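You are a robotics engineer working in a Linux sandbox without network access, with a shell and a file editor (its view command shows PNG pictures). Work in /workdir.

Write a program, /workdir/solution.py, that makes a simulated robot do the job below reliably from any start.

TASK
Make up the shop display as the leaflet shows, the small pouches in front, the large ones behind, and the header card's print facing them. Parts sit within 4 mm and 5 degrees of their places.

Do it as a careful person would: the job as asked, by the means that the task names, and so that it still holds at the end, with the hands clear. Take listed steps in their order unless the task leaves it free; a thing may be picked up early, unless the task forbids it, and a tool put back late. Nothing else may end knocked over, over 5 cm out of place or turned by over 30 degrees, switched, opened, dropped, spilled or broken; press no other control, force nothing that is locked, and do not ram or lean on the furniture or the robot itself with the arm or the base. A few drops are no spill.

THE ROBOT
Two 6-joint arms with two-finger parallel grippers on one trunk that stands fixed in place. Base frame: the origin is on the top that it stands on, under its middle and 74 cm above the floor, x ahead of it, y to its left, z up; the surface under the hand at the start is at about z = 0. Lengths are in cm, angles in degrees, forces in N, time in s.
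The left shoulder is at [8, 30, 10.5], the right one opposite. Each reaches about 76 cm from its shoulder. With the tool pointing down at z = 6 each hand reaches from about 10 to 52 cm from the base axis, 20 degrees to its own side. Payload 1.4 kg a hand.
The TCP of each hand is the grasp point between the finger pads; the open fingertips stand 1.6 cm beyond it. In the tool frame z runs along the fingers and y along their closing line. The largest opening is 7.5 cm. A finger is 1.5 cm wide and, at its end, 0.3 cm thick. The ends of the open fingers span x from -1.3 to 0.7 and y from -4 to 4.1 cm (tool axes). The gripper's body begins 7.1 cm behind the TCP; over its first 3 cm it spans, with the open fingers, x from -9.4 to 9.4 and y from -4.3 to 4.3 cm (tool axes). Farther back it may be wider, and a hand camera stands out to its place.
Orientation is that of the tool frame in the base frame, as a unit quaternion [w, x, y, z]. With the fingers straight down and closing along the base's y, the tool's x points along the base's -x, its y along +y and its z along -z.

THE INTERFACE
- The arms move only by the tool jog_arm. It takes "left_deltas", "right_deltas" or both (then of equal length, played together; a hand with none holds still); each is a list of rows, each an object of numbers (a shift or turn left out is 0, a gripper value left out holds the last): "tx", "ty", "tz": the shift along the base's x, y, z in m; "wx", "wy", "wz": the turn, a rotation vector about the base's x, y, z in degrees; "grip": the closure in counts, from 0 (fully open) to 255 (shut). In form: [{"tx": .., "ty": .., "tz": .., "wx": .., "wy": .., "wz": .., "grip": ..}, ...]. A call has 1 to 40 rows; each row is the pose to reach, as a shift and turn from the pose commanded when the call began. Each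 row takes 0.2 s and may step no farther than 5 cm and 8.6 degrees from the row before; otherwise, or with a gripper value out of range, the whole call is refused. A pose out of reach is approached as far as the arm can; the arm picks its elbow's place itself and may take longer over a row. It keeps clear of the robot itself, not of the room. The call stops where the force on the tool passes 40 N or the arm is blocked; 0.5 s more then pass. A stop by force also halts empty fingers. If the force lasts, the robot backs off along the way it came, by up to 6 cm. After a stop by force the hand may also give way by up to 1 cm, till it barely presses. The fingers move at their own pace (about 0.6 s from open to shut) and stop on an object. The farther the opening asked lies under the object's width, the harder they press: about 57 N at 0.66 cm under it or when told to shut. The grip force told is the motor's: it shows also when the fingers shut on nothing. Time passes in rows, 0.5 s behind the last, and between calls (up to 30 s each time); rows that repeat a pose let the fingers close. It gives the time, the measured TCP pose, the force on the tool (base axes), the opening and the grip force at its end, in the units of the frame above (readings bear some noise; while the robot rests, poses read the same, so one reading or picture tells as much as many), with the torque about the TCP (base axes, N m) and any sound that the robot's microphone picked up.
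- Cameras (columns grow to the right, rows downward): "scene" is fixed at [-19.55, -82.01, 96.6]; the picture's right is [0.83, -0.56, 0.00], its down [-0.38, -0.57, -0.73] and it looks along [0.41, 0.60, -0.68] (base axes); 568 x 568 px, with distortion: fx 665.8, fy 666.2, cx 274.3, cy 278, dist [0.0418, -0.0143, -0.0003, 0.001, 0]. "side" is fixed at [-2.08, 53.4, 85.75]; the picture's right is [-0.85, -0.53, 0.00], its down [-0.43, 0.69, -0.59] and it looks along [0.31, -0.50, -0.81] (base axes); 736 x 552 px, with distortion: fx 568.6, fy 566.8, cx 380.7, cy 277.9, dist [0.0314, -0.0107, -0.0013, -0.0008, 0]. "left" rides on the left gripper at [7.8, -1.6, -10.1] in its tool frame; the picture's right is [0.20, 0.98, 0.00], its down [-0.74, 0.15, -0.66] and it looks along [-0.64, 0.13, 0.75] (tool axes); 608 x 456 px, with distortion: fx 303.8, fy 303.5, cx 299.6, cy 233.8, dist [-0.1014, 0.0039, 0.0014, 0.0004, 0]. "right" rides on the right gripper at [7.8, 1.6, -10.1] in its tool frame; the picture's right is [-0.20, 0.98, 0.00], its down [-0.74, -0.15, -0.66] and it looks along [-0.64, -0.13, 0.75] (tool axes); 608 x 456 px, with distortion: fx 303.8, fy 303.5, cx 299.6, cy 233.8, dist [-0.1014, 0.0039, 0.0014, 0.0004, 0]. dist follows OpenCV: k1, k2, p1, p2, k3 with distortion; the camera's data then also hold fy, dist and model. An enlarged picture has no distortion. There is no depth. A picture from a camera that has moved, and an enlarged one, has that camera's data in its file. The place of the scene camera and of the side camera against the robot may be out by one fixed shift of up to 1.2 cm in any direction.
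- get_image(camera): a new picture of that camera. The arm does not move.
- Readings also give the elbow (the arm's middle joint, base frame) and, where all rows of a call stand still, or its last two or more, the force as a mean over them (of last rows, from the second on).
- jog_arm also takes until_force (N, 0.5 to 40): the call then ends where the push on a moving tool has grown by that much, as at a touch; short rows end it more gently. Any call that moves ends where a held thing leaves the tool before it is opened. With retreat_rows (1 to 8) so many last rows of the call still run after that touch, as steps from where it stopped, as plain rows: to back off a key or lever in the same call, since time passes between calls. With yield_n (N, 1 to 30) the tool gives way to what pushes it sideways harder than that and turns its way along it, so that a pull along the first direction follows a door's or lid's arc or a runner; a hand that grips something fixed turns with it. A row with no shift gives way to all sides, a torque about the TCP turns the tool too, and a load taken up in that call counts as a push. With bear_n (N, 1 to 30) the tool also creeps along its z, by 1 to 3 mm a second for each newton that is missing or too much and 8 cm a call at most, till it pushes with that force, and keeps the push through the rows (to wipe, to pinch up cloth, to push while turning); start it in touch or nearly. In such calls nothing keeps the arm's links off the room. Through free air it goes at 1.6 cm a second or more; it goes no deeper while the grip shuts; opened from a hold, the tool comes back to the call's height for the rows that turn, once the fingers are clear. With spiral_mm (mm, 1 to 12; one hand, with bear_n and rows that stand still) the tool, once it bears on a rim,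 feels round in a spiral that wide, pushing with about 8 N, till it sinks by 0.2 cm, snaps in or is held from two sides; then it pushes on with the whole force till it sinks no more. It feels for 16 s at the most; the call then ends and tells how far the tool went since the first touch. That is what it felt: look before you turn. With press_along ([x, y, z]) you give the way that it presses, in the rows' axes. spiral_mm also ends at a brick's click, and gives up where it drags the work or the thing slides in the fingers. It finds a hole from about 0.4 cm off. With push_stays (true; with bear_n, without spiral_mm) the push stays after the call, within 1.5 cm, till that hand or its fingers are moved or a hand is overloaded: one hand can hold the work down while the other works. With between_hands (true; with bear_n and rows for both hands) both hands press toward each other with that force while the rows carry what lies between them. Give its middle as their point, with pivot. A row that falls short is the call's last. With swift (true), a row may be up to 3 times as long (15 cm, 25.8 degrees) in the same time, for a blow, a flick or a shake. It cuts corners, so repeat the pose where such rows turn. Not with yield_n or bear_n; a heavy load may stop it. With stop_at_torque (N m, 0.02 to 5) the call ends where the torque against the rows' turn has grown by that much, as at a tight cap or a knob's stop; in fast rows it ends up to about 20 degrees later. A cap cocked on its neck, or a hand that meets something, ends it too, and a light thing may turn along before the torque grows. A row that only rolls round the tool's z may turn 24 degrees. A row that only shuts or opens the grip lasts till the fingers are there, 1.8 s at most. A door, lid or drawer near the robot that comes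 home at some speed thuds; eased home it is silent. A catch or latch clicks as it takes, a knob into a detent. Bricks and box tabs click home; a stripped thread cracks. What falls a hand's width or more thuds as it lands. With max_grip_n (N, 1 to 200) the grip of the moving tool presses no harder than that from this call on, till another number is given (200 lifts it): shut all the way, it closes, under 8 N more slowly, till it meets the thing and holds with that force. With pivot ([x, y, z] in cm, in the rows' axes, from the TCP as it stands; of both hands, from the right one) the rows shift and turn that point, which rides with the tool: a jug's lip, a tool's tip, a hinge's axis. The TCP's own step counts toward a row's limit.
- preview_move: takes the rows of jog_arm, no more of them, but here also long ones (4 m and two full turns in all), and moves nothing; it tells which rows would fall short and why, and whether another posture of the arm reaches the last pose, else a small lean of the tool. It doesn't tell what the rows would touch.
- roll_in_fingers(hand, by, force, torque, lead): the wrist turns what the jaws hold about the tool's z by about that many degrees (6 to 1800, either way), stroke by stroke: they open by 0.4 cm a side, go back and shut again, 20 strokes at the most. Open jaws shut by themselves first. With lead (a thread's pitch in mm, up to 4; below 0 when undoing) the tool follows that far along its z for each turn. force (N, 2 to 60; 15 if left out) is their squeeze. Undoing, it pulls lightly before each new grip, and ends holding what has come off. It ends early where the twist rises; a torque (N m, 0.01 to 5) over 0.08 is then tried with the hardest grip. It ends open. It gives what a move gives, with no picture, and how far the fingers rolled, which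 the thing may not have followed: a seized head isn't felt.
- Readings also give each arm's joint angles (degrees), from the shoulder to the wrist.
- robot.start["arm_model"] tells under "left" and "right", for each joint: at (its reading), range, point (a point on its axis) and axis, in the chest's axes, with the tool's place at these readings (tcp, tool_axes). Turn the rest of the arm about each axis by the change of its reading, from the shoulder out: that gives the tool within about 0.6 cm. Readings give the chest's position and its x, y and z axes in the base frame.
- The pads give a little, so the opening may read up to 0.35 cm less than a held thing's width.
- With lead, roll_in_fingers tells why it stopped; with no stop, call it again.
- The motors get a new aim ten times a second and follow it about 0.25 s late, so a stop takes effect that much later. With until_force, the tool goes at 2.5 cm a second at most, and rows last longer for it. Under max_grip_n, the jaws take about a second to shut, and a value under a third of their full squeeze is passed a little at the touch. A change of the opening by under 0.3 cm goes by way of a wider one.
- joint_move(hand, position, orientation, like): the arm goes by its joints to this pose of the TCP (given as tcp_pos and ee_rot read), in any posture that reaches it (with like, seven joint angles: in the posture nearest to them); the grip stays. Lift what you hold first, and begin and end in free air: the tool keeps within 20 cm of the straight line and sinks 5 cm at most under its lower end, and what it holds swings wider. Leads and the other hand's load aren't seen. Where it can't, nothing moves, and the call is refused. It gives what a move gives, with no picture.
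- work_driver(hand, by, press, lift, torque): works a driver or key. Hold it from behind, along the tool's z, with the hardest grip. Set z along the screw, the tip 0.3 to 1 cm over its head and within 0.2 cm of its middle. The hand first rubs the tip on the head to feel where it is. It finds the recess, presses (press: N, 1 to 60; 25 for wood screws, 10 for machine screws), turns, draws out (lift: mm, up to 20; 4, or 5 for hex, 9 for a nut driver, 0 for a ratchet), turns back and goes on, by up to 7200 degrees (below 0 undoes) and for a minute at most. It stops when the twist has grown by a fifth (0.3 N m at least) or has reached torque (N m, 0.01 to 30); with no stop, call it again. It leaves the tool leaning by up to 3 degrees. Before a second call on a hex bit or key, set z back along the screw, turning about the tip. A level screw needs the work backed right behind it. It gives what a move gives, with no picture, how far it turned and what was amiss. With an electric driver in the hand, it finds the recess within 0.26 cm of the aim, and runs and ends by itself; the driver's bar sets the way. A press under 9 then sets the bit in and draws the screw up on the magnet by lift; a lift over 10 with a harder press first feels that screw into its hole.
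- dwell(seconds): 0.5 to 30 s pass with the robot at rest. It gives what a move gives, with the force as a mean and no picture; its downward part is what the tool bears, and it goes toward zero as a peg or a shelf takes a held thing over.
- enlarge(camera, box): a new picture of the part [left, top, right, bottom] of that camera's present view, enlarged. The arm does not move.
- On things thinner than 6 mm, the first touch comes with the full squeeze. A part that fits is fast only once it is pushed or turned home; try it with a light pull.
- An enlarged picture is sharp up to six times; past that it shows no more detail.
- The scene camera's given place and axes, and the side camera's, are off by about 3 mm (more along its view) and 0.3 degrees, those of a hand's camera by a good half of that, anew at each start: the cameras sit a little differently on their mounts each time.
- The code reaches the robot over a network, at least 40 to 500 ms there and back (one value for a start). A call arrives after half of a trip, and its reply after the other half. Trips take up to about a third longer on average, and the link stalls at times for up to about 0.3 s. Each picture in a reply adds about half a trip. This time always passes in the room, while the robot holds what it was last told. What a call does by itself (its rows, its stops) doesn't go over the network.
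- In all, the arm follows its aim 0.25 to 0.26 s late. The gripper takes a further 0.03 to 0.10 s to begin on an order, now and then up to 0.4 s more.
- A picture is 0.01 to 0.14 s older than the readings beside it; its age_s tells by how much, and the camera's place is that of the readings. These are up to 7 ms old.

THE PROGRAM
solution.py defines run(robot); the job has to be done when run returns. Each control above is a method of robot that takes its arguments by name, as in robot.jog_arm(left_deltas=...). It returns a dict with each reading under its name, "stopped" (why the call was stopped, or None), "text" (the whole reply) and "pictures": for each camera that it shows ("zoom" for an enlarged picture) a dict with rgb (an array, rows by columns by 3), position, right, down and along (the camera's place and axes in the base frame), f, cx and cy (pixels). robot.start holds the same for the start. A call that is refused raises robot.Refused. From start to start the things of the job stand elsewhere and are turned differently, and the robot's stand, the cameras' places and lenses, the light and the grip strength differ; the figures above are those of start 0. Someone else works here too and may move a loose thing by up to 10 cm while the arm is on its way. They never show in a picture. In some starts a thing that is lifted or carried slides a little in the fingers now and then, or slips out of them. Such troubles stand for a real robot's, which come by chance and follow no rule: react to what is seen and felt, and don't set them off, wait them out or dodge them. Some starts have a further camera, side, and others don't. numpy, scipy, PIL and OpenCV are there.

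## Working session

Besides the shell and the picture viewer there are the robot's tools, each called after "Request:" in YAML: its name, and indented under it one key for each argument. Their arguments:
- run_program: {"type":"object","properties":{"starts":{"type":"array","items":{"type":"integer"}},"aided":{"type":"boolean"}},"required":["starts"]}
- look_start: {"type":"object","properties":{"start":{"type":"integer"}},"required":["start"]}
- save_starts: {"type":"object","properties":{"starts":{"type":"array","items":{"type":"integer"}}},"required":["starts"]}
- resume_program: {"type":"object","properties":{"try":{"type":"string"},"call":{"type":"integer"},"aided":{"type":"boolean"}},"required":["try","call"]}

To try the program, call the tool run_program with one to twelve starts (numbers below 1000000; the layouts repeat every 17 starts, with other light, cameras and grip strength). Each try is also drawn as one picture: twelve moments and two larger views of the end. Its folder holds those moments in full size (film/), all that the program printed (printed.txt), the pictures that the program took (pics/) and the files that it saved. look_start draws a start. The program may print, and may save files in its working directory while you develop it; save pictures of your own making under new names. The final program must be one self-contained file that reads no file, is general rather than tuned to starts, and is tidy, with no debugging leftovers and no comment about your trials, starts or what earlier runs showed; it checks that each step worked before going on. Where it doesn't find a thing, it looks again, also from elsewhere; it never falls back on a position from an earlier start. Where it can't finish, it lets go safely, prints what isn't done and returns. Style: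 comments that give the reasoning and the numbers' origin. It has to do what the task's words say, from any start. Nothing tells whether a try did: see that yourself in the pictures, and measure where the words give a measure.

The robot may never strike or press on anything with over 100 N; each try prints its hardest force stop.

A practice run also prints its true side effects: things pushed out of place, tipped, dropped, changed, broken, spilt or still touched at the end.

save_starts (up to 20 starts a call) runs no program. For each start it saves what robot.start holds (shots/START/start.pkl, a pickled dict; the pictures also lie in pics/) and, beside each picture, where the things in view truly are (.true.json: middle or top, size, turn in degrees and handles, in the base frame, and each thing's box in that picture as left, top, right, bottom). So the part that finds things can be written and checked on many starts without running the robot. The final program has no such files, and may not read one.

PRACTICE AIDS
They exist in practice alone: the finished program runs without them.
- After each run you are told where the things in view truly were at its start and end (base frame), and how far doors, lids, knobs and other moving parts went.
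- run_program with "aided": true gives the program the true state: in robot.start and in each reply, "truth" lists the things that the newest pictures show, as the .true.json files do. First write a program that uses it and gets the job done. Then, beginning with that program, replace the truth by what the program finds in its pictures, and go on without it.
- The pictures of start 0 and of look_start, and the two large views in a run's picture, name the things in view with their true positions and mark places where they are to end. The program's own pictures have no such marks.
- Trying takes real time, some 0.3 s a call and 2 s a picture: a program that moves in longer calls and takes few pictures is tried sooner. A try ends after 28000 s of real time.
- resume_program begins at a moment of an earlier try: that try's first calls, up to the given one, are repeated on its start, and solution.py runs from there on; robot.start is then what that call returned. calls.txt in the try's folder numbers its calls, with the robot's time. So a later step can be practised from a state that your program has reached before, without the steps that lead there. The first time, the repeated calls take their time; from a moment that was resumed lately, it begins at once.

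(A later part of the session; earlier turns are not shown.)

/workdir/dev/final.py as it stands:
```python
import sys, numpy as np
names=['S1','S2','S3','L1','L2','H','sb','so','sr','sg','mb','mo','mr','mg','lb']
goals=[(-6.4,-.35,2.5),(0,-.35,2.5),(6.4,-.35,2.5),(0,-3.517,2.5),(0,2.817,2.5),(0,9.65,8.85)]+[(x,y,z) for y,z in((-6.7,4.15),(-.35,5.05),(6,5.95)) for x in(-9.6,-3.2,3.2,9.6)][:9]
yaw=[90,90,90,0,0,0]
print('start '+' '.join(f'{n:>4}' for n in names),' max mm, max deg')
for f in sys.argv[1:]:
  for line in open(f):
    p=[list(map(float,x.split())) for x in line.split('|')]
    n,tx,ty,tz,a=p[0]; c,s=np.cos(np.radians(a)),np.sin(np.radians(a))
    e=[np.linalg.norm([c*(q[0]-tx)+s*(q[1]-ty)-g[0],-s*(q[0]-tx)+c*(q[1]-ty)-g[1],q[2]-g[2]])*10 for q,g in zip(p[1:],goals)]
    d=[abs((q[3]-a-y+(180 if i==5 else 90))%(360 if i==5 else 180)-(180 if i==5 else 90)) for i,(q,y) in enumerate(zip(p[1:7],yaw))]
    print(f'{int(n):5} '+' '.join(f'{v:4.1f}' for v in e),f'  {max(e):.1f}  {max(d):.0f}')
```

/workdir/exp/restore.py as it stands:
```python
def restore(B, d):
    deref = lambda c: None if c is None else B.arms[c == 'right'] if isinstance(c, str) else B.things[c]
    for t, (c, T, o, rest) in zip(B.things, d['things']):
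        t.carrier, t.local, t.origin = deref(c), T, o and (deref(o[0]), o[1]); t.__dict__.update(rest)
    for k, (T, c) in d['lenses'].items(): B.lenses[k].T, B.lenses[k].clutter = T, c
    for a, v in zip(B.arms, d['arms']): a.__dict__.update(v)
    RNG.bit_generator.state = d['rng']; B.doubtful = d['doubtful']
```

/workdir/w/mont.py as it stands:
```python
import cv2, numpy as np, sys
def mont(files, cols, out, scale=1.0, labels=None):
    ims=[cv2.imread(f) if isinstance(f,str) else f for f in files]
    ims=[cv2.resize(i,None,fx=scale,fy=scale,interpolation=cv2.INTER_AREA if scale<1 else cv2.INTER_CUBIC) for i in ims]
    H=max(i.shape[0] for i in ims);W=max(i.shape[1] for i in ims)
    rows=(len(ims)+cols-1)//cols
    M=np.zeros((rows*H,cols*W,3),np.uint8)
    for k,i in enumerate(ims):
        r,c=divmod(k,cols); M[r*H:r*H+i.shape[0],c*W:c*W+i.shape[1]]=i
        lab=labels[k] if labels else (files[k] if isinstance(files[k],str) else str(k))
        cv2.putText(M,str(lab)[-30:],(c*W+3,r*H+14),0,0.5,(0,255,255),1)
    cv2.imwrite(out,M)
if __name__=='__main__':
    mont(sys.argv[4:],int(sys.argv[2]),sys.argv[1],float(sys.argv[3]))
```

Request:
run_program:
  starts: [312,313,314,315,316,317,318,319,320,321,322,323]
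  aided: false

```text
start 312: the program ran to its end; ended at 1032 s after 797 calls; force stops 0; side effects: none; picture: runs/033_start312/film.png
truly, at the start (base frame, cm): display tray middle [30.3, 2.8, 2.2], turned -94.0 degrees; short divider middle [19.1, 29.7, 2.7], turned -81.0 degrees; short divider middle [22.6, 30.2, 2.7], turned -81.0 degrees; short divider middle [26.2, 30.8, 2.7], turned -81.0 degrees; long divider middle [29.7, 31.3, 2.7], turned -81.0 degrees; long divider middle [33.3, 31.8, 2.7], turned -81.0 degrees; header card middle [37.2, 32.4, 9.1], turned -81.0 degrees; small blue pouch middle [18.8, -36.1, 3.6], turned -69.0 degrees; small orange pouch middle [33.0, -27.6, 3.6], turned -70.0 degrees; small red pouch middle [14.1, -10.5, 3.6], turned -137.0 degrees; small green pouch middle [18.7, -29.1, 3.6], turned -89.0 degrees; medium blue pouch middle [32.0, -34.4, 4.5], turned -83.0 degrees; medium orange pouch middle [31.9, -18.9, 4.5], turned -74.0 degrees; medium red pouch middle [41.2, -32.1, 4.5], turned -86.0 degrees; medium green pouch middle [39.7, -16.2, 4.5], turned -32.0 degrees; large blue pouch middle [40.2, -24.8, 5.4], turned -84.0 degrees
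truly, at the end (base frame, cm): display tray middle [30.3, 2.8, 2.2], turned -94.0 degrees; short divider middle [30.4, 9.3, 2.5], turned -4.0 degrees; short divider middle [29.9, 2.9, 2.5], turned -5.0 degrees; short divider middle [29.4, -3.5, 2.5], turned -4.0 degrees; long divider middle [26.7, 3.1, 2.5], turned -94.0 degrees; long divider middle [33.1, 2.6, 2.5], turned -94.0 degrees; header card middle [39.7, 2.0, 8.9], turned -94.0 degrees; small blue pouch middle [24.3, 12.9, 4.2], turned 2.0 degrees; small orange pouch middle [23.8, 6.6, 4.2], turned -60.0 degrees; small red pouch middle [23.4, 0.1, 4.2], turned 143.0 degrees; small green pouch middle [22.8, -6.2, 4.2], turned -106.0 degrees; medium blue pouch middle [30.7, 12.4, 5.1], turned -28.0 degrees; medium orange pouch middle [30.2, 6.1, 5.1], turned -19.0 degrees; medium red pouch middle [29.7, -0.2, 5.1], turned -31.0 degrees; medium green pouch middle [29.2, -6.7, 5.1], turned 83.0 degrees; large blue pouch middle [37.1, 12.1, 6.0], turned -29.0 degrees
The display is made up.

start 313: the program ran to its end; ended at 1146 s after 566 calls; force stops 0; side effects: none; picture: runs/033_start313/film.png
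truly, at the start (base frame, cm): display tray middle [36.0, 20.6, 2.2], turned -47.0 degrees; short divider middle [55.2, 50.2, 2.7], turned -142.0 degrees; short divider middle [57.4, 47.4, 2.7], turned -142.0 degrees; short divider middle [59.6, 44.5, 2.7], turned -142.0 degrees; long divider middle [61.8, 41.7, 2.7], turned -142.0 degrees; long divider middle [64.0, 38.8, 2.7], turned -142.0 degrees; header card middle [66.4, 35.7, 9.1], turned -142.0 degrees; small blue pouch middle [3.9, 11.9, 3.6], turned -103.0 degrees; small orange pouch middle [17.9, 0.3, 3.6], turned -130.0 degrees; small red pouch middle [21.1, 13.2, 3.6], turned -148.0 degrees; small green pouch middle [13.7, 7.8, 3.6], turned -94.0 degrees; medium blue pouch middle [11.8, -5.8, 4.5], turned -103.0 degrees; medium orange pouch middle [26.4, 8.4, 4.5], turned -126.0 degrees; medium red pouch middle [15.3, -12.3, 4.5], turned -142.0 degrees; medium green pouch middle [30.2, 0.4, 4.5], turned -115.0 degrees; large blue pouch middle [24.0, -3.1, 5.4], turned -136.0 degrees
truly, at the end (base frame, cm): display tray middle [36.0, 20.6, 2.2], turned -47.0 degrees; short divider middle [31.4, 25.2, 2.5], turned -137.0 degrees; short divider middle [35.7, 20.4, 2.5], turned -137.0 degrees; short divider middle [40.1, 15.8, 2.5], turned -137.0 degrees; long divider middle [33.3, 18.3, 2.5], turned 133.0 degrees; long divider middle [38.1, 22.6, 2.5], turned 133.0 degrees; header card middle [66.5, 35.5, 9.0], turned -142.0 degrees; small blue pouch middle [-2.9, 19.1, 3.6], turned -96.0 degrees; small orange pouch middle [17.9, 0.3, 3.6], turned -130.0 degrees; small red pouch middle [21.1, 13.2, 3.6], turned -148.0 degrees; small green pouch middle [13.7, 7.8, 3.6], turned -94.0 degrees; medium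 blue pouch middle [11.8, -5.8, 4.5], turned -103.0 degrees; medium orange pouch middle [26.4, 8.4, 4.5], turned -126.0 degrees; medium red pouch middle [15.3, -12.3, 4.5], turned -142.0 degrees; medium green pouch middle [30.2, 0.4, 4.5], turned -115.0 degrees; large blue pouch middle [24.0, -3.1, 5.4], turned -136.0 degrees
something has been moved; trying again
something has been moved; trying again
the small blue pouch can't be found; trying again
the small blue pouch can't be found; trying again
the small blue pouch can't be found; trying again
the small blue pouch can't be found; trying again
the small blue pouch can't be found; trying again
the small blue pouch can't be found; trying again
the small blue pouch can't be found
Not done: small blue pouch, small orange pouch, small red pouch, small green pouch, medium blue pouch, medium orange pouch, medium red pouch, medium green pouch, large blue pouch, large orange pouch, large red pouch, large green pouch, header card

start 314: the program ran to its end; ended at 1049 s after 828 calls; force stops 0; side effects: none; picture: runs/033_start314/film.png
truly, at the start (base frame, cm): display tray middle [32.5, 0.8, 2.2], turned -91.0 degrees; short divider middle [19.8, 29.6, 2.7], turned -73.0 degrees; short divider middle [23.3, 30.6, 2.7], turned -73.0 degrees; short divider middle [26.7, 31.7, 2.7], turned -73.0 degrees; long divider middle [30.1, 32.8, 2.7], turned -73.0 degrees; long divider middle [33.6, 33.8, 2.7], turned -73.0 degrees; header card middle [37.4, 35.0, 9.1], turned -73.0 degrees; small blue pouch middle [16.1, -23.7, 3.6], turned -95.0 degrees; small orange pouch middle [34.1, -29.4, 3.6], turned -54.0 degrees; small red pouch middle [23.6, -18.0, 3.6], turned -110.0 degrees; small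 green pouch middle [24.3, -28.6, 3.6], turned -33.0 degrees; medium blue pouch middle [31.1, -38.6, 4.5], turned -98.0 degrees; medium orange pouch middle [31.3, -18.3, 4.5], turned -88.0 degrees; medium red pouch middle [38.6, -37.8, 4.5], turned -69.0 degrees; medium green pouch middle [39.6, -17.0, 4.5], turned -80.0 degrees; large blue pouch middle [41.5, -25.7, 5.4], turned -71.0 degrees
truly, at the end (base frame, cm): display tray middle [32.5, 0.8, 2.2], turned -91.0 degrees; short divider middle [32.3, 7.2, 2.5], turned -1.0 degrees; short divider middle [32.1, 0.8, 2.5], turned -1.0 degrees; short divider middle [31.9, -5.6, 2.5], turned -1.0 degrees; long divider middle [28.9, 0.8, 2.5], turned -91.0 degrees; long divider middle [35.3, 0.7, 2.5], turned 89.0 degrees; header card middle [42.0, 0.5, 8.9], turned -91.0 degrees; small blue pouch middle [26.0, 10.5, 4.2], turned -126.0 degrees; small orange pouch middle [26.0, 4.0, 4.2], turned -130.0 degrees; small red pouch middle [25.8, -2.4, 4.2], turned -156.0 degrees; small green pouch middle [25.7, -8.8, 4.2], turned -79.0 degrees; medium blue pouch middle [32.3, 10.3, 5.1], turned -145.0 degrees; medium orange pouch middle [32.1, 4.0, 5.1], turned -29.0 degrees; medium red pouch middle [32.1, -2.5, 5.1], turned -10.0 degrees; medium green pouch middle [31.9, -8.8, 5.1], turned 160.0 degrees; large blue pouch middle [38.6, 10.1, 6.0], turned -27.0 degrees
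The display is made up.

start 315: the program ran to its end; ended at 1239 s after 807 calls; force stops 0; side effects: none; picture: runs/033_start315/film.png
truly, at the start (base frame, cm): display tray middle [30.8, 4.2, 2.2], turned -7.0 degrees; short divider middle [16.1, 30.7, 2.7], turned -88.0 degrees; short divider middle [19.7, 30.8, 2.7], turned -88.0 degrees; short divider middle [23.3, 31.0, 2.7], turned -88.0 degrees; long divider middle [26.9, 31.1, 2.7], turned -88.0 degrees; long divider middle [30.5, 31.3, 2.7], turned -88.0 degrees; header card middle [34.4, 31.4, 9.1], turned -88.0 degrees; small blue pouch middle [14.6, -24.7, 3.6], turned -75.0 degrees; small orange pouch middle [32.5, -20.8, 3.6], turned -92.0 degrees; small red pouch middle [22.9, -17.6, 3.6], turned -124.0 degrees; small green pouch middle [24.3, -26.9, 3.6], turned -96.0 degrees; medium blue pouch middle [31.5, -37.5, 4.5], turned -75.0 degrees; medium orange pouch middle [31.7, -12.5, 4.5], turned -69.0 degrees; medium red pouch middle [43.5, -34.0, 4.5], turned -93.0 degrees; medium green pouch middle [40.6, -18.1, 4.5], turned -68.0 degrees; large blue pouch middle [39.5, -25.3, 5.4], turned -88.0 degrees
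truly, at the end (base frame, cm): display tray middle [30.8, 4.2, 2.2], turned -7.0 degrees; short divider middle [24.4, 4.7, 2.5], turned 83.0 degrees; short divider middle [30.7, 3.9, 2.5], turned 83.0 degrees; short divider middle [37.0, 3.1, 2.5], turned -97.0 degrees; long divider middle [30.3, 0.7, 2.5], turned -7.0 degrees; long divider middle [31.1, 7.1, 2.5], turned 173.0 degrees; header card middle [32.2, 13.7, 8.9], turned -7.0 degrees; small blue pouch middle [20.3, -1.1, 4.2], turned 52.0 degrees; small orange pouch middle [26.8, -2.1, 4.2], turned 111.0 degrees; small red pouch middle [33.1, -2.8, 4.2], turned -131.0 degrees; small green pouch middle [39.5, -3.7, 4.2], turned -148.0 degrees; medium blue pouch middle [21.2, 5.2, 5.1], turned -23.0 degrees; medium orange pouch middle [27.6, 4.4, 5.1], turned -32.0 degrees; medium red pouch middle [34.0, 3.4, 5.1], turned -115.0 degrees; medium green pouch middle [40.3, 2.8, 5.1], turned -75.0 degrees; large blue pouch middle [22.1, 11.5, 6.0], turned -20.0 degrees
The display is made up.

start 316: the program ran to its end; ended at 1282 s after 844 calls; force stops 0; side effects: none; picture: runs/033_start316/film.png
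truly, at the start (base frame, cm): display tray middle [29.5, 5.8, 2.2], turned -163.0 degrees; short divider middle [15.6, 39.3, 2.7], turned -82.0 degrees; short divider middle [19.2, 39.8, 2.7], turned -82.0 degrees; short divider middle [22.7, 40.3, 2.7], turned -82.0 degrees; long divider middle [26.3, 40.8, 2.7], turned -82.0 degrees; long divider middle [29.9, 41.4, 2.7], turned -82.0 degrees; header card middle [33.8, 41.9, 9.1], turned -82.0 degrees; small blue pouch middle [12.0, -17.5, 3.6], turned -83.0 degrees; small orange pouch middle [28.4, -22.9, 3.6], turned -83.0 degrees; small red pouch middle [8.8, -5.9, 3.6], turned -149.0 degrees; small green pouch middle [18.8, -12.4, 3.6], turned -85.0 degrees; medium blue pouch middle [26.8, -30.7, 4.5], turned -81.0 degrees; medium orange pouch middle [27.0, -14.4, 4.5], turned -63.0 degrees; medium red pouch middle [33.9, -32.5, 4.5], turned -78.0 degrees; medium green pouch middle [35.4, -14.2, 4.5], turned 100.0 degrees; large blue pouch middle [34.9, -22.4, 5.4], turned -79.0 degrees
truly, at the end (base frame, cm): display tray middle [29.4, 5.8, 2.2], turned -163.0 degrees; short divider middle [35.4, 8.0, 2.5], turned 107.0 degrees; short divider middle [29.3, 6.1, 2.5], turned 107.0 degrees; short divider middle [23.1, 4.3, 2.5], turned -73.0 degrees; long divider middle [28.4, 9.2, 2.5], turned -163.0 degrees; long divider middle [30.2, 3.1, 2.5], turned 17.0 degrees; header card middle [32.2, -3.3, 8.9], turned -163.0 degrees; small blue pouch middle [36.7, 15.1, 4.2], turned -50.0 degrees; small orange pouch middle [30.6, 13.2, 4.2], turned -6.0 degrees; small red pouch middle [24.4, 11.4, 4.2], turned -102.0 degrees; small green pouch middle [18.3, 9.3, 4.2], turned -173.0 degrees; medium blue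 pouch middle [38.5, 8.8, 5.1], turned 41.0 degrees; medium orange pouch middle [32.4, 7.0, 5.1], turned -16.0 degrees; medium red pouch middle [26.4, 5.2, 5.1], turned -31.0 degrees; medium green pouch middle [20.2, 3.3, 5.1], turned 132.0 degrees; large blue pouch middle [40.5, 2.9, 6.0], turned -17.0 degrees
something has been moved; trying again
The display is made up.

start 317: the program ran to its end; ended at 1149 s after 859 calls; force stops 0; side effects: none; picture: runs/033_start317/film.png
truly, at the start (base frame, cm): display tray middle [30.9, 1.3, 2.2], turned -86.0 degrees; short divider middle [19.6, 31.4, 2.7], turned -74.0 degrees; short divider middle [23.0, 32.4, 2.7], turned -74.0 degrees; short divider middle [26.5, 33.4, 2.7], turned -74.0 degrees; long divider middle [30.0, 34.4, 2.7], turned -74.0 degrees; long divider middle [33.4, 35.4, 2.7], turned -74.0 degrees; header card middle [37.2, 36.4, 9.1], turned -74.0 degrees; small blue pouch middle [15.6, -23.5, 3.6], turned -47.0 degrees; small orange pouch middle [32.2, -27.9, 3.6], turned -83.0 degrees; small red pouch middle [24.9, -18.0, 3.6], turned -111.0 degrees; small green pouch middle [24.3, -28.7, 3.6], turned -68.0 degrees; medium blue pouch middle [32.4, -36.0, 4.5], turned -75.0 degrees; medium orange pouch middle [31.9, -19.5, 4.5], turned -85.0 degrees; medium red pouch middle [38.9, -38.5, 4.5], turned -92.0 degrees; medium green pouch middle [40.3, -17.3, 4.5], turned -116.0 degrees; large blue pouch middle [39.4, -26.1, 5.4], turned -92.0 degrees
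truly, at the end (base frame, cm): display tray middle [30.9, 1.3, 2.2], turned -86.0 degrees; short divider middle [30.1, 7.7, 2.5], turned 4.0 degrees; short divider middle [30.6, 1.3, 2.5], turned 4.0 degrees; short divider middle [31.1, -5.1, 2.5], turned 4.0 degrees; long divider middle [27.4, 1.1, 2.5], turned -86.0 degrees; long divider middle [33.8, 1.5, 2.5], turned 94.0 degrees; header card middle [40.5, 2.2, 8.9], turned -86.0 degrees; small blue pouch middle [23.5, 10.5, 4.2], turned -88.0 degrees; small orange pouch middle [24.0, 4.0, 4.2], turned -19.0 degrees; small red pouch middle [24.5, -2.3, 4.2], turned -62.0 degrees; small green pouch middle [25.0, -8.7, 4.2], turned 71.0 degrees; medium blue pouch middle [30.0, 10.8, 5.1], turned -11.0 degrees; medium orange pouch middle [30.3, 4.4, 5.1], turned -21.0 degrees; medium red pouch middle [30.9, -1.9, 5.1], turned -28.0 degrees; medium green pouch middle [31.3, -8.3, 5.1], turned 8.0 degrees; large blue pouch middle [36.2, 11.4, 6.0], turned -42.0 degrees
something has been moved; trying again
The display is made up.

start 318: the program ran to its end; ended at 1114 s after 848 calls; force stops 0; side effects: none; picture: runs/033_start318/film.png
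truly, at the start (base frame, cm): display tray middle [31.0, 1.7, 2.2], turned 154.0 degrees; short divider middle [18.2, 29.2, 2.7], turned -77.0 degrees; short divider middle [21.7, 30.0, 2.7], turned -77.0 degrees; short divider middle [25.2, 30.8, 2.7], turned -77.0 degrees; long divider middle [28.7, 31.6, 2.7], turned -77.0 degrees; long divider middle [32.3, 32.4, 2.7], turned -77.0 degrees; header card middle [36.1, 33.3, 9.1], turned -77.0 degrees; small blue pouch middle [24.8, -36.1, 3.6], turned -97.0 degrees; small orange pouch middle [31.5, -27.4, 3.6], turned -77.0 degrees; small red pouch middle [22.8, -18.3, 3.6], turned -101.0 degrees; small green pouch middle [15.5, -25.9, 3.6], turned -46.0 degrees; medium blue pouch middle [32.5, -38.2, 4.5], turned -67.0 degrees; medium orange pouch middle [32.7, -19.6, 4.5], turned -82.0 degrees; medium red pouch middle [46.7, -27.6, 4.5], turned -71.0 degrees; medium green pouch middle [40.0, -18.3, 4.5], turned -79.0 degrees; large blue pouch middle [39.8, -26.1, 5.4], turned -87.0 degrees
truly, at the end (base frame, cm): display tray middle [31.0, 1.7, 2.2], turned 154.0 degrees; short divider middle [36.8, -0.7, 2.5], turned 63.0 degrees; short divider middle [31.2, 2.1, 2.5], turned 63.0 degrees; short divider middle [25.4, 5.0, 2.5], turned -117.0 degrees; long divider middle [32.5, 5.0, 2.5], turned -26.0 degrees; long divider middle [29.7, -0.8, 2.5], turned 154.0 degrees; header card middle [26.7, -6.9, 8.9], turned 154.0 degrees; small blue pouch middle [42.5, 3.5, 4.2], turned 86.0 degrees; small orange pouch middle [36.9, 6.3, 4.2], turned 16.0 degrees; small red pouch middle [31.2, 9.2, 4.2], turned -83.0 degrees; small green pouch middle [25.4, 12.1, 4.2], turned -27.0 degrees; medium blue pouch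 middle [39.6, -2.1, 5.1], turned 146.0 degrees; medium orange pouch middle [33.9, 0.8, 5.1], turned 27.0 degrees; medium red pouch middle [28.1, 3.6, 5.1], turned 37.0 degrees; medium green pouch middle [22.5, 6.3, 5.1], turned -30.0 degrees; large blue pouch middle [36.8, -7.7, 6.0], turned -54.0 degrees
The display is made up.

start 319: the program ran to its end; ended at 1199 s after 817 calls; force stops 0; side effects: none; picture: runs/033_start319/film.png
truly, at the start (base frame, cm): display tray middle [38.2, 20.7, 2.2], turned -89.0 degrees; short divider middle [12.4, 47.1, 2.7], turned -58.0 degrees; short divider middle [15.4, 49.1, 2.7], turned -58.0 degrees; short divider middle [18.5, 51.0, 2.7], turned -58.0 degrees; long divider middle [21.5, 52.9, 2.7], turned -58.0 degrees; long divider middle [24.6, 54.8, 2.7], turned -58.0 degrees; header card middle [27.9, 56.9, 9.1], turned -58.0 degrees; small blue pouch middle [15.0, -15.3, 3.6], turned -84.0 degrees; small orange pouch middle [32.1, -7.0, 3.6], turned 47.0 degrees; small red pouch middle [14.2, 5.3, 3.6], turned -131.0 degrees; small green pouch middle [24.3, -3.2, 3.6], turned -63.0 degrees; medium blue pouch middle [32.8, -15.8, 4.5], turned -92.0 degrees; medium orange pouch middle [21.9, 9.4, 4.5], turned -95.0 degrees; medium red pouch middle [39.1, -14.6, 4.5], turned -94.0 degrees; medium green pouch middle [34.8, 2.5, 4.5], turned 109.0 degrees; large blue pouch middle [40.4, -7.3, 5.4], turned -1.0 degrees
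truly, at the end (base frame, cm): display tray middle [38.2, 20.7, 2.2], turned -89.0 degrees; short divider middle [37.7, 27.0, 2.5], turned -178.0 degrees; short divider middle [37.9, 20.6, 2.5], turned -178.0 degrees; short divider middle [38.0, 14.3, 2.5], turned -178.0 degrees; long divider middle [34.6, 20.5, 2.5], turned 91.0 degrees; long divider middle [41.1, 20.7, 2.5], turned -89.0 degrees; header card middle [47.9, 20.9, 8.9], turned -89.0 degrees; small blue pouch middle [31.2, 30.1, 4.2], turned 65.0 degrees; small orange pouch middle [31.4, 23.8, 4.2], turned -101.0 degrees; small red pouch middle [31.6, 17.2, 4.2], turned 80.0 degrees; small green pouch middle [31.8, 10.9, 4.2], turned 118.0 degrees; medium blue pouch middle [37.5, 30.3, 5.1], turned -120.0 degrees; medium orange pouch middle [37.8, 23.8, 5.1], turned -139.0 degrees; medium red pouch middle [38.0, 17.3, 5.1], turned -78.0 degrees; medium green pouch middle [38.2, 11.0, 5.1], turned 155.0 degrees; large blue pouch middle [43.9, 30.4, 6.0], turned -15.0 degrees
The display is made up.

start 320: the program ran to its end; ended at 1205 s after 878 calls; force stops 0; side effects: none; picture: runs/033_start320/film.png
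truly, at the start (base frame, cm): display tray middle [27.7, 20.8, 2.2], turned 9.0 degrees; short divider middle [14.0, 54.7, 2.7], turned -111.0 degrees; short divider middle [17.3, 53.4, 2.7], turned -111.0 degrees; short divider middle [20.7, 52.1, 2.7], turned -111.0 degrees; long divider middle [24.0, 50.8, 2.7], turned -111.0 degrees; long divider middle [27.4, 49.5, 2.7], turned -111.0 degrees; header card middle [31.1, 48.1, 9.1], turned -111.0 degrees; small blue pouch middle [14.8, -12.6, 3.6], turned -63.0 degrees; small orange pouch middle [32.0, -8.3, 3.6], turned -75.0 degrees; small red pouch middle [17.0, 2.3, 3.6], turned -107.0 degrees; small green pouch middle [20.2, -4.9, 3.6], turned -83.0 degrees; medium blue pouch middle [32.2, -16.5, 4.5], turned -87.0 degrees; medium orange pouch middle [31.6, 1.9, 4.5], turned -76.0 degrees; medium red pouch middle [40.5, -14.3, 4.5], turned -114.0 degrees; medium green pouch middle [39.1, 3.0, 4.5], turned 64.0 degrees; large blue pouch middle [40.1, -4.2, 5.4], turned 88.0 degrees
truly, at the end (base frame, cm): display tray middle [27.6, 20.8, 2.2], turned 9.0 degrees; short divider middle [21.3, 19.6, 2.5], turned 99.0 degrees; short divider middle [27.7, 20.5, 2.5], turned 99.0 degrees; short divider middle [33.9, 21.5, 2.5], turned 99.0 degrees; long divider middle [28.1, 17.3, 2.5], turned -171.0 degrees; long divider middle [27.1, 23.7, 2.5], turned -171.0 degrees; header card middle [26.3, 30.6, 8.9], turned 9.0 degrees; small blue pouch middle [19.2, 12.8, 4.2], turned -117.0 degrees; small orange pouch middle [25.4, 13.8, 4.2], turned 54.0 degrees; small red pouch middle [31.7, 14.6, 4.2], turned 83.0 degrees; small green pouch middle [38.0, 15.7, 4.2], turned 151.0 degrees; medium blue pouch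 middle [18.3, 19.1, 5.1], turned -4.0 degrees; medium orange pouch middle [24.5, 20.0, 5.1], turned -127.0 degrees; medium red pouch middle [30.7, 21.0, 5.1], turned -16.0 degrees; medium green pouch middle [37.2, 22.0, 5.1], turned 43.0 degrees; large blue pouch middle [17.3, 25.3, 6.0], turned 67.0 degrees
the fingers missed the small blue pouch; trying again
The display is made up.

start 321: the program ran to its end; ended at 1133 s after 878 calls; force stops 0; side effects: none; picture: runs/033_start321/film.png
truly, at the start (base frame, cm): display tray middle [33.2, 22.5, 2.2], turned -85.0 degrees; short divider middle [20.4, 48.8, 2.7], turned -71.0 degrees; short divider middle [23.8, 50.0, 2.7], turned -71.0 degrees; short divider middle [27.2, 51.2, 2.7], turned -71.0 degrees; long divider middle [30.6, 52.4, 2.7], turned -71.0 degrees; long divider middle [34.0, 53.6, 2.7], turned -71.0 degrees; header card middle [37.8, 54.9, 9.1], turned -71.0 degrees; small blue pouch middle [13.5, -13.8, 3.6], turned -40.0 degrees; small orange pouch middle [31.2, -4.8, 3.6], turned -85.0 degrees; small red pouch middle [17.2, 3.9, 3.6], turned -96.0 degrees; small green pouch middle [22.0, -6.4, 3.6], turned -100.0 degrees; medium blue pouch middle [31.2, -18.0, 4.5], turned -80.0 degrees; medium orange pouch middle [32.0, 2.1, 4.5], turned -77.0 degrees; medium red pouch middle [39.1, -15.6, 4.5], turned -94.0 degrees; medium green pouch middle [38.3, 2.7, 4.5], turned -90.0 degrees; large blue pouch middle [39.0, -5.9, 5.4], turned -83.0 degrees
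truly, at the end (base frame, cm): display tray middle [33.2, 22.5, 2.2], turned -85.0 degrees; short divider middle [32.3, 28.9, 2.5], turned -175.0 degrees; short divider middle [32.8, 22.5, 2.5], turned -175.0 degrees; short divider middle [33.3, 16.2, 2.5], turned -175.0 degrees; long divider middle [29.6, 22.3, 2.5], turned 95.0 degrees; long divider middle [36.0, 22.8, 2.5], turned -85.0 degrees; header card middle [42.6, 23.5, 8.9], turned -85.0 degrees; small blue pouch middle [25.7, 31.7, 4.2], turned -156.0 degrees; small orange pouch middle [26.3, 25.2, 4.2], turned 24.0 degrees; small red pouch middle [26.8, 18.8, 4.2], turned 44.0 degrees; small green pouch middle [27.2, 12.4, 4.2], turned 100.0 degrees; medium blue pouch middle [32.1, 31.9, 5.1], turned -75.0 degrees; medium orange pouch middle [32.7, 25.7, 5.1], turned -132.0 degrees; medium red pouch middle [33.0, 19.3, 5.1], turned -88.0 degrees; medium green pouch middle [33.7, 13.0, 5.1], turned 81.0 degrees; large blue pouch middle [38.3, 32.7, 6.0], turned -123.0 degrees
The display is made up.

start 322: the program ran to its end; ended at 1531 s after 945 calls; force stops 0; side effects: none; picture: runs/033_start322/film.png
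truly, at the start (base frame, cm): display tray middle [31.8, 12.4, 2.2], turned -166.0 degrees; short divider middle [27.3, 44.0, 2.7], turned -83.0 degrees; short divider middle [30.9, 44.4, 2.7], turned -83.0 degrees; short divider middle [34.4, 44.8, 2.7], turned -83.0 degrees; long divider middle [38.0, 45.2, 2.7], turned -83.0 degrees; long divider middle [41.6, 45.6, 2.7], turned -83.0 degrees; header card middle [45.5, 46.0, 9.1], turned -83.0 degrees; small blue pouch middle [17.0, -22.6, 3.6], turned -104.0 degrees; small orange pouch middle [33.1, -13.5, 3.6], turned -90.0 degrees; small red pouch middle [22.6, -6.9, 3.6], turned -133.0 degrees; small green pouch middle [12.4, -10.0, 3.6], turned -56.0 degrees; medium blue pouch middle [31.9, -26.7, 4.5], turned 148.0 degrees; medium orange pouch middle [32.3, -7.1, 4.5], turned -79.0 degrees; medium red pouch middle [48.9, -23.6, 4.5], turned -75.0 degrees; medium green pouch middle [41.3, -6.6, 4.5], turned -89.0 degrees; large blue pouch middle [39.3, -16.4, 5.4], turned -90.0 degrees
truly, at the end (base frame, cm): display tray middle [31.8, 12.4, 2.2], turned -166.0 degrees; short divider middle [38.0, 14.3, 2.5], turned 103.0 degrees; short divider middle [31.7, 12.8, 2.5], turned 103.0 degrees; short divider middle [25.6, 11.3, 2.5], turned -77.0 degrees; long divider middle [31.0, 15.9, 2.5], turned -166.0 degrees; long divider middle [32.5, 9.7, 2.5], turned -166.0 degrees; header card middle [34.0, 3.1, 8.9], turned -166.0 degrees; small blue pouch middle [39.6, 21.3, 4.2], turned 18.0 degrees; small orange pouch middle [33.4, 19.7, 4.2], turned 58.0 degrees; small red pouch middle [27.2, 18.3, 4.2], turned -165.0 degrees; small green pouch middle [21.0, 16.8, 4.2], turned -118.0 degrees; medium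 blue pouch middle [41.2, 15.2, 5.1], turned -154.0 degrees; medium orange pouch middle [34.9, 13.6, 5.1], turned 84.0 degrees; medium red pouch middle [28.7, 12.1, 5.1], turned -17.0 degrees; medium green pouch middle [22.6, 10.7, 5.1], turned -31.0 degrees; large blue pouch middle [42.5, 8.9, 6.0], turned -31.0 degrees
something has been moved; trying again
something has been moved; trying again
The display is made up.

start 323: the program ran to its end; ended at 1045 s after 838 calls; force stops 0; side effects: none; picture: runs/033_start323/film.png
truly, at the start (base frame, cm): display tray middle [33.4, 1.2, 2.2], turned -5.0 degrees; short divider middle [18.9, 31.1, 2.7], turned -90.0 degrees; short divider middle [22.5, 31.1, 2.7], turned -90.0 degrees; short divider middle [26.1, 31.1, 2.7], turned -90.0 degrees; long divider middle [29.7, 31.1, 2.7], turned -90.0 degrees; long divider middle [33.3, 31.2, 2.7], turned -90.0 degrees; header card middle [37.3, 31.2, 9.1], turned -90.0 degrees; small blue pouch middle [20.6, -36.2, 3.6], turned -84.0 degrees; small orange pouch middle [31.2, -25.9, 3.6], turned -100.0 degrees; small red pouch middle [14.1, -15.2, 3.6], turned -110.0 degrees; small green pouch middle [21.1, -17.5, 3.6], turned -93.0 degrees; medium blue pouch middle [31.4, -36.8, 4.5], turned -81.0 degrees; medium orange pouch middle [32.8, -18.9, 4.5], turned -77.0 degrees; medium red pouch middle [43.9, -36.1, 4.5], turned -74.0 degrees; medium green pouch middle [40.7, -18.0, 4.5], turned -87.0 degrees; large blue pouch middle [38.6, -25.5, 5.5], turned -89.0 degrees
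truly, at the end (base frame, cm): display tray middle [33.3, 1.2, 2.2], turned -5.0 degrees; short divider middle [26.9, 1.5, 2.5], turned 85.0 degrees; short divider middle [33.2, 0.9, 2.5], turned 85.0 degrees; short divider middle [39.6, 0.4, 2.5], turned -95.0 degrees; long divider middle [33.0, -2.3, 2.5], turned 175.0 degrees; long divider middle [33.5, 4.1, 2.5], turned 175.0 degrees; header card middle [34.1, 10.8, 8.9], turned -5.0 degrees; small blue pouch middle [23.1, -4.6, 4.2], turned -88.0 degrees; small orange pouch middle [29.5, -5.2, 4.2], turned -44.0 degrees; small red pouch middle [36.0, -5.7, 4.2], turned -175.0 degrees; small green pouch middle [42.3, -6.2, 4.2], turned -8.0 degrees; medium blue pouch middle [23.7, 1.7, 5.1], turned -175.0 degrees; medium orange pouch middle [30.2, 1.2, 5.1], turned -37.0 degrees; medium red pouch middle [36.5, 0.7, 5.1], turned -36.0 degrees; medium green pouch middle [42.8, 0.1, 5.1], turned -78.0 degrees; large blue pouch middle [24.4, 8.3, 6.0], turned -17.0 degrees
The display is made up.
```

```bash
cd /workdir
cat > w/final/033.txt <<'EOF'
312 30.3 2.8 2.2 -94 | 30.4 9.3 2.5 -4 | 29.9 2.9 2.5 -5 | 29.4 -3.5 2.5 -4 | 26.7 3.1 2.5 -94 | 33.1 2.6 2.5 -94 | 39.7 2.0 8.9 -94 | 24.3 12.9 4.2 | 23.8 6.6 4.2 | 23.4 0.1 4.2 | 22.8 -6.2 4.2 | 30.7 12.4 5.1 | 30.2 6.1 5.1 | 29.7 -0.2 5.1 | 29.2 -6.7 5.1 | 37.1 12.1 6.0
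314 32.5 0.8 2.2 -91 | 32.3 7.2 2.5 -1 | 32.1 0.8 2.5 -1 | 31.9 -5.6 2.5 -1 | 28.9 0.8 2.5 -91 | 35.3 0.7 2.5 89 | 42.0 0.5 8.9 -91 | 26.0 10.5 4.2 | 26.0 4.0 4.2 | 25.8 -2.4 4.2 | 25.7 -8.8 4.2 | 32.3 10.3 5.1 | 32.1 4.0 5.1 | 32.1 -2.5 5.1 | 31.9 -8.8 5.1 | 38.6 10.1 6.0
315 30.8 4.2 2.2 -7 | 24.4 4.7 2.5 83 | 30.7 3.9 2.5 83 | 37.0 3.1 2.5 -97 | 30.3 0.7 2.5 -7 | 31.1 7.1 2.5 173 | 32.2 13.7 8.9 -7 | 20.3 -1.1 4.2 | 26.8 -2.1 4.2 | 33.1 -2.8 4.2 | 39.5 -3.7 4.2 | 21.2 5.2 5.1 | 27.6 4.4 5.1 | 34.0 3.4 5.1 | 40.3 2.8 5.1 | 22.1 11.5 6.0
316 29.4 5.8 2.2 -163 | 35.4 8.0 2.5 107 | 29.3 6.1 2.5 107 | 23.1 4.3 2.5 -73 | 28.4 9.2 2.5 -163 | 30.2 3.1 2.5 17 | 32.2 -3.3 8.9 -163 | 36.7 15.1 4.2 | 30.6 13.2 4.2 | 24.4 11.4 4.2 | 18.3 9.3 4.2 | 38.5 8.8 5.1 | 32.4 7.0 5.1 | 26.4 5.2 5.1 | 20.2 3.3 5.1 | 40.5 2.9 6.0
317 30.9 1.3 2.2 -86 | 30.1 7.7 2.5 4 | 30.6 1.3 2.5 4 | 31.1 -5.1 2.5 4 | 27.4 1.1 2.5 -86 | 33.8 1.5 2.5 94 | 40.5 2.2 8.9 -86 | 23.5 10.5 4.2 | 24.0 4.0 4.2 | 24.5 -2.3 4.2 | 25.0 -8.7 4.2 | 30.0 10.8 5.1 | 30.3 4.4 5.1 | 30.9 -1.9 5.1 | 31.3 -8.3 5.1 | 36.2 11.4 6.0
318 31.0 1.7 2.2 154 | 36.8 -0.7 2.5 63 | 31.2 2.1 2.5 63 | 25.4 5.0 2.5 -117 | 32.5 5.0 2.5 -26 | 29.7 -0.8 2.5 154 | 26.7 -6.9 8.9 154 | 42.5 3.5 4.2 | 36.9 6.3 4.2 | 31.2 9.2 4.2 | 25.4 12.1 4.2 | 39.6 -2.1 5.1 | 33.9 0.8 5.1 | 28.1 3.6 5.1 | 22.5 6.3 5.1 | 36.8 -7.7 6.0
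319 38.2 20.7 2.2 -89 | 37.7 27.0 2.5 -178 | 37.9 20.6 2.5 -178 | 38.0 14.3 2.5 -178 | 34.6 20.5 2.5 91 | 41.1 20.7 2.5 -89 | 47.9 20.9 8.9 -89 | 31.2 30.1 4.2 | 31.4 23.8 4.2 | 31.6 17.2 4.2 | 31.8 10.9 4.2 | 37.5 30.3 5.1 | 37.8 23.8 5.1 | 38.0 17.3 5.1 | 38.2 11.0 5.1 | 43.9 30.4 6.0
320 27.6 20.8 2.2 9 | 21.3 19.6 2.5 99 | 27.7 20.5 2.5 99 | 33.9 21.5 2.5 99 | 28.1 17.3 2.5 -171 | 27.1 23.7 2.5 -171 | 26.3 30.6 8.9 9 | 19.2 12.8 4.2 | 25.4 13.8 4.2 | 31.7 14.6 4.2 | 38.0 15.7 4.2 | 18.3 19.1 5.1 | 24.5 20.0 5.1 | 30.7 21.0 5.1 | 37.2 22.0 5.1 | 17.3 25.3 6.0
321 33.2 22.5 2.2 -85 | 32.3 28.9 2.5 -175 | 32.8 22.5 2.5 -175 | 33.3 16.2 2.5 -175 | 29.6 22.3 2.5 95 | 36.0 22.8 2.5 -85 | 42.6 23.5 8.9 -85 | 25.7 31.7 4.2 | 26.3 25.2 4.2 | 26.8 18.8 4.2 | 27.2 12.4 4.2 | 32.1 31.9 5.1 | 32.7 25.7 5.1 | 33.0 19.3 5.1 | 33.7 13.0 5.1 | 38.3 32.7 6.0
322 31.8 12.4 2.2 -166 | 38.0 14.3 2.5 103 | 31.7 12.8 2.5 103 | 25.6 11.3 2.5 -77 | 31.0 15.9 2.5 -166 | 32.5 9.7 2.5 -166 | 34.0 3.1 8.9 -166 | 39.6 21.3 4.2 | 33.4 19.7 4.2 | 27.2 18.3 4.2 | 21.0 16.8 4.2 | 41.2 15.2 5.1 | 34.9 13.6 5.1 | 28.7 12.1 5.1 | 22.6 10.7 5.1 | 42.5 8.9 6.0
323 33.3 1.2 2.2 -5 | 26.9 1.5 2.5 85 | 33.2 0.9 2.5 85 | 39.6 0.4 2.5 -95 | 33.0 -2.3 2.5 175 | 33.5 4.1 2.5 175 | 34.1 10.8 8.9 -5 | 23.1 -4.6 4.2 | 29.5 -5.2 4.2 | 36.0 -5.7 4.2 | 42.3 -6.2 4.2 | 23.7 1.7 5.1 | 30.2 1.2 5.1 | 36.5 0.7 5.1 | 42.8 0.1 5.1 | 24.4 8.3 6.0
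EOF
python dev/final.py w/final/033.txt | awk '{print $1,$(NF-1),$NF}' | tr '\n' ';'; echo; timeout 400 python dev/measure_end.py 033 | tail -1; ls runs/033_start313/pics | grep -E "side.png|scene.png" | tr '\n' ' ' | cut -c1-900; echo; s=$(ls runs/033_start313/pics/*side.png | sort -V | tail -1); c=$(ls runs/033_start313/pics/*scene.png | sort -V | tail -1); python w/mont.py w/final/c.png 2 1 $s $c
```

```text
start max deg;312 2.6 1;314 2.1 0;315 2.4 0;316 1.8 0;317 2.3 0;318 2.9 1;319 2.2 1;320 3.4 0;321 2.7 0;322 3.5 1;323 3.2 0;
method error median 1.0 95% 1.7 ; worst unreported 2.4
000_scene.png 000_side.png 001_scene.png 002_side.png 009_scene.png 010_side.png 036_scene.png 037_side.png 042_scene.png 043_side.png 069_scene.png 070_side.png 096_scene.png 097_side.png 109_scene.png 110_side.png 169_scene.png 170_side.png 227_scene.png 228_side.png 292_scene.png 293_side.png 357_scene.png 358_side.png 423_scene.png 424_side.png 432_scene.png 433_side.png 458_scene.png 459_side.png 484_scene.png 485_side.png 510_scene.png 511_side.png 538_scene.png 539_side.png 563_scene.png 564_side.png 588_scene.png 589_side.png 
```

View /workdir/w/final/c.png

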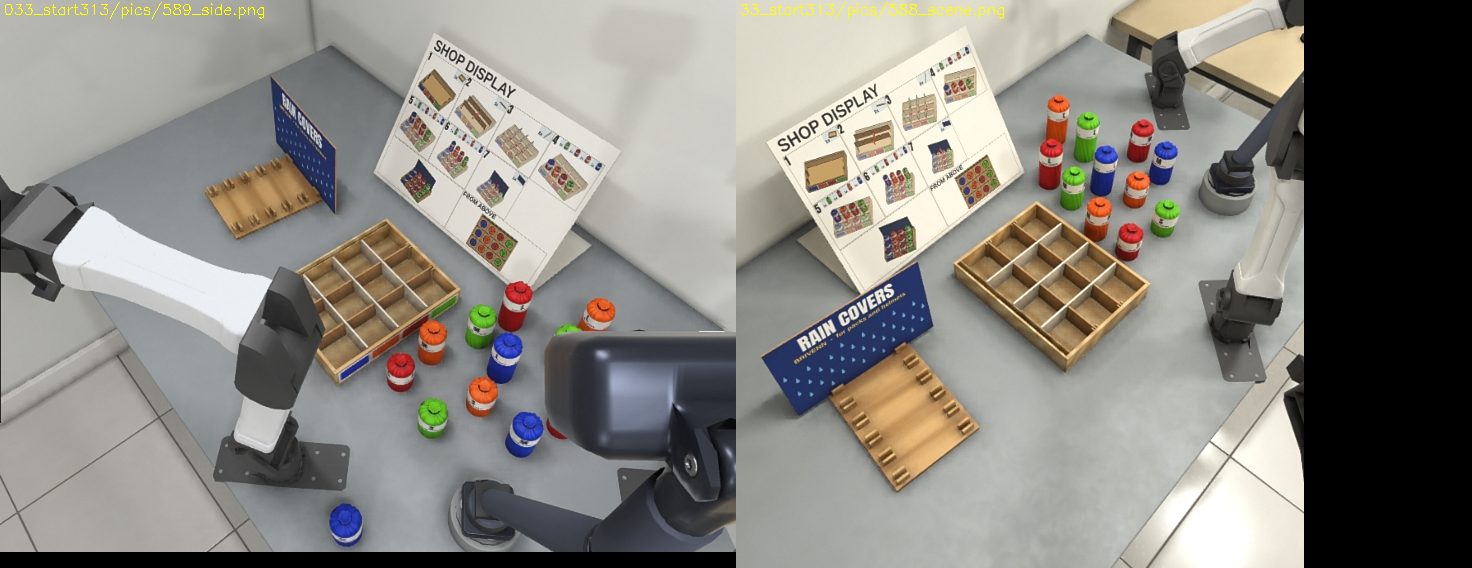

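```bash
cd /workdir && p=runs/033_start313/pics; python w/mont.py w/final/c.png 4 0.45 $p/010_side.png $p/037_side.png $p/043_side.png $p/097_side.png $p/110_side.png $p/358_side.png $p/424_side.png $p/433_side.png; cat dev/dry2.py | head -70; cat exp/dbg.py | head -5; ls dev
```

```text
# logic test: kinematic fake robot, perfect vision.  python dev/dry2.py starts...
exec(open('/workdir/dev/g1.py').read().split("if __name__")[0])
import traceback
VERB=os.environ.get('V')
class Robot:
    class Refused(Exception): pass
    def __init__(s,n):
        s.start=pickle.load(open(f'/workdir/shots/{n}/start.pkl','rb')); s.T={h:rT(s.start,h) for h in ARM_BASE}; s.op={h:7.5 for h in ARM_BASE}
        s.mount={h:inv(s.T[h])@picture_pose(s.start['pictures'][h]) for h in ARM_BASE}; s.calls=s.rows=s.pics=0; s.width=0
    def reply(s):
        r=dict(stopped=None,text='')
        for h,T in s.T.items(): r[h+'_tcp_pos']=T[:3,3]; r[h+'_ee_rot']=np.roll(Rotation.from_matrix(T[:3,:3]).as_quat(),1); r[h+'_opening']=s.op[h]; r[h+'_joint angles']=[0]*7
        return r
    def jog_arm(s,**k):
        s.calls+=1; h='left' if 'left_deltas' in k else 'right'; rows=k[h+'_deltas']; T0=s.T[h]; prev=T0; s.rows+=len(rows); assert 1<=len(rows)<=40
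        for r in rows:
            d=np.array([r[a] for a in ('tx','ty','tz','wx','wy','wz')])*np.repeat((100,DEG),3); T=twist(d,T0[:3,3])@T0; e=difference(prev,T)
            assert norm(e[:3])<=5 and norm(e[3:])<=8.6*DEG,e
            q=inverse(ARM_BASE[h],T); assert ((q>LIMITS[:,0]-1e-6)&(q<LIMITS[:,1]+1e-6)).all(),q
            prev=T
            if 'grip' in r: s.op[h]=7.5*(1-r['grip']/255) if r['grip']<255 else s.width
        s.T[h]=prev; return s.reply()
    def get_image(s,camera):
        s.pics+=1; p=dict(s.start['pictures'][camera])
        if camera in s.T: T=s.T[camera]@s.mount[camera]; p.update(position=T[:3,3],right=T[:3,0],down=T[:3,1],along=T[:3,2])
        return dict(pictures={camera:p})
    def enlarge(s,camera,box): return dict(pictures={'zoom':s.get_image(camera)['pictures'][camera]})
def fit_init(s,views,targets,others,centre,covariance,search=True):
    s.M=np.eye(4); s.share=s.worst=.9; s.x=np.zeros(6); s.count=s.expected=500; s.covariance=covariance; s.information=np.linalg.inv(spread(.03,.1))
def dry(n):
    H=setup(n); R=Robot(n); W=Worker(R); out=[]
    real=Fit.__init__; Fit.__init__=fit_init
    W.leaflet.local=H.leaflet.local
    def loc(v): 
        if W.tray.local is None:
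            for a,b in zip(W.things,H.things): a.local=b.local
            if os.environ.get('LEAN'): W.header.local=upright(W.header.local)@turn(0,float(os.environ['LEAN'])*DEG)
    W.locate_leaflet=W.locate_rack=W.locate_pouches=lambda v:0; W.locate_tray=loc; W.news=lambda v:0
    def close_on(arm,thing,tool): R.width=4.2 if thing.round else .2; Handler.close_on(W,arm,thing,tool)
    W.close_on=close_on
    def plan(th):
        p=Chooser.plan(W,th); tilt=np.arctan2(abs(p.grip[0,2]),-p.grip[2,2])/DEG
        out.append(f'{p.arm.hand[0].upper()}{tilt:.0f}:{p.cost:.1f}'+('>' if p.place is not None else '~' if p.after is None else '')+(f'({p.grip[0,3]:.0f},{p.grip[2,3]:.0f})' if th.solid is HEADER else ''))
        if VERB: print(th.name,out[-1],flush=True)
        return p
    def follow_up(v,th,c): return True
    W.follow_up=follow_up
    def tip(d): out.append("TIP"); Handler.tip_back(W,d)
    W.tip_back=tip
    if os.environ.get('SHORT'): W.order=W.order[:1]+W.order[:1]; W.check=lambda:0
    W.plan=plan; t=time.time(); globals()['W']=W
    try: W.work()
    except Exception: traceback.print_exc()
    Fit.__init__=real
    print(n,' '.join(out),f'calls {R.calls} rows {R.rows} pics {R.pics} {time.time()-t:.0f}s',[t.name for t in W.order if offset(t)>.4],flush=True)
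if __name__=='__main__':
    for n in map(int,sys.argv[1:]): dry(n)
# ---- practice tail: logging, checkpoints
import json, os, pickle, sys, time, traceback, zlib, glob
np.set_printoptions(precision=2, suppress=True, linewidth=200)
OPT = eval(open('/workdir/exp/opt.txt').read())
LOG = open('log.txt', 'w', buffering=1)
__pycache__
acc.py
bot0.py
c1.py
c2.py
c3.py
c5.py
ck.py
dry.py
dry2.py
dry3.py
endsheet.py
f1.py
f2.py
f9.py
final.py
g1.py
g2.py
g3.py
gl.py
h1.py
h2.py
h3.py
h4.py
h5.py
h6.py
h7.py
h8.py
h9.py
k1.py
k2.py
k3.py
kin.py
l1.py
l2.py
lay.py
lay2.py
lib.py
m1.py
m2.py
m3.py
m4.py
m5.py
measure_end.py
mem.py
p1.py
p2.py
p3.py
p5.py
pe.py
pe2.py
pe3.py
q1.py
q2.py
q3.py
s1.py
score.py
sg.py
show.py
sl.py
sw.py
sz.py
sz2.py
t1.py
t2.py
t3.py
t4.py
t5.py
tr.py
tt.py
vis.py
```

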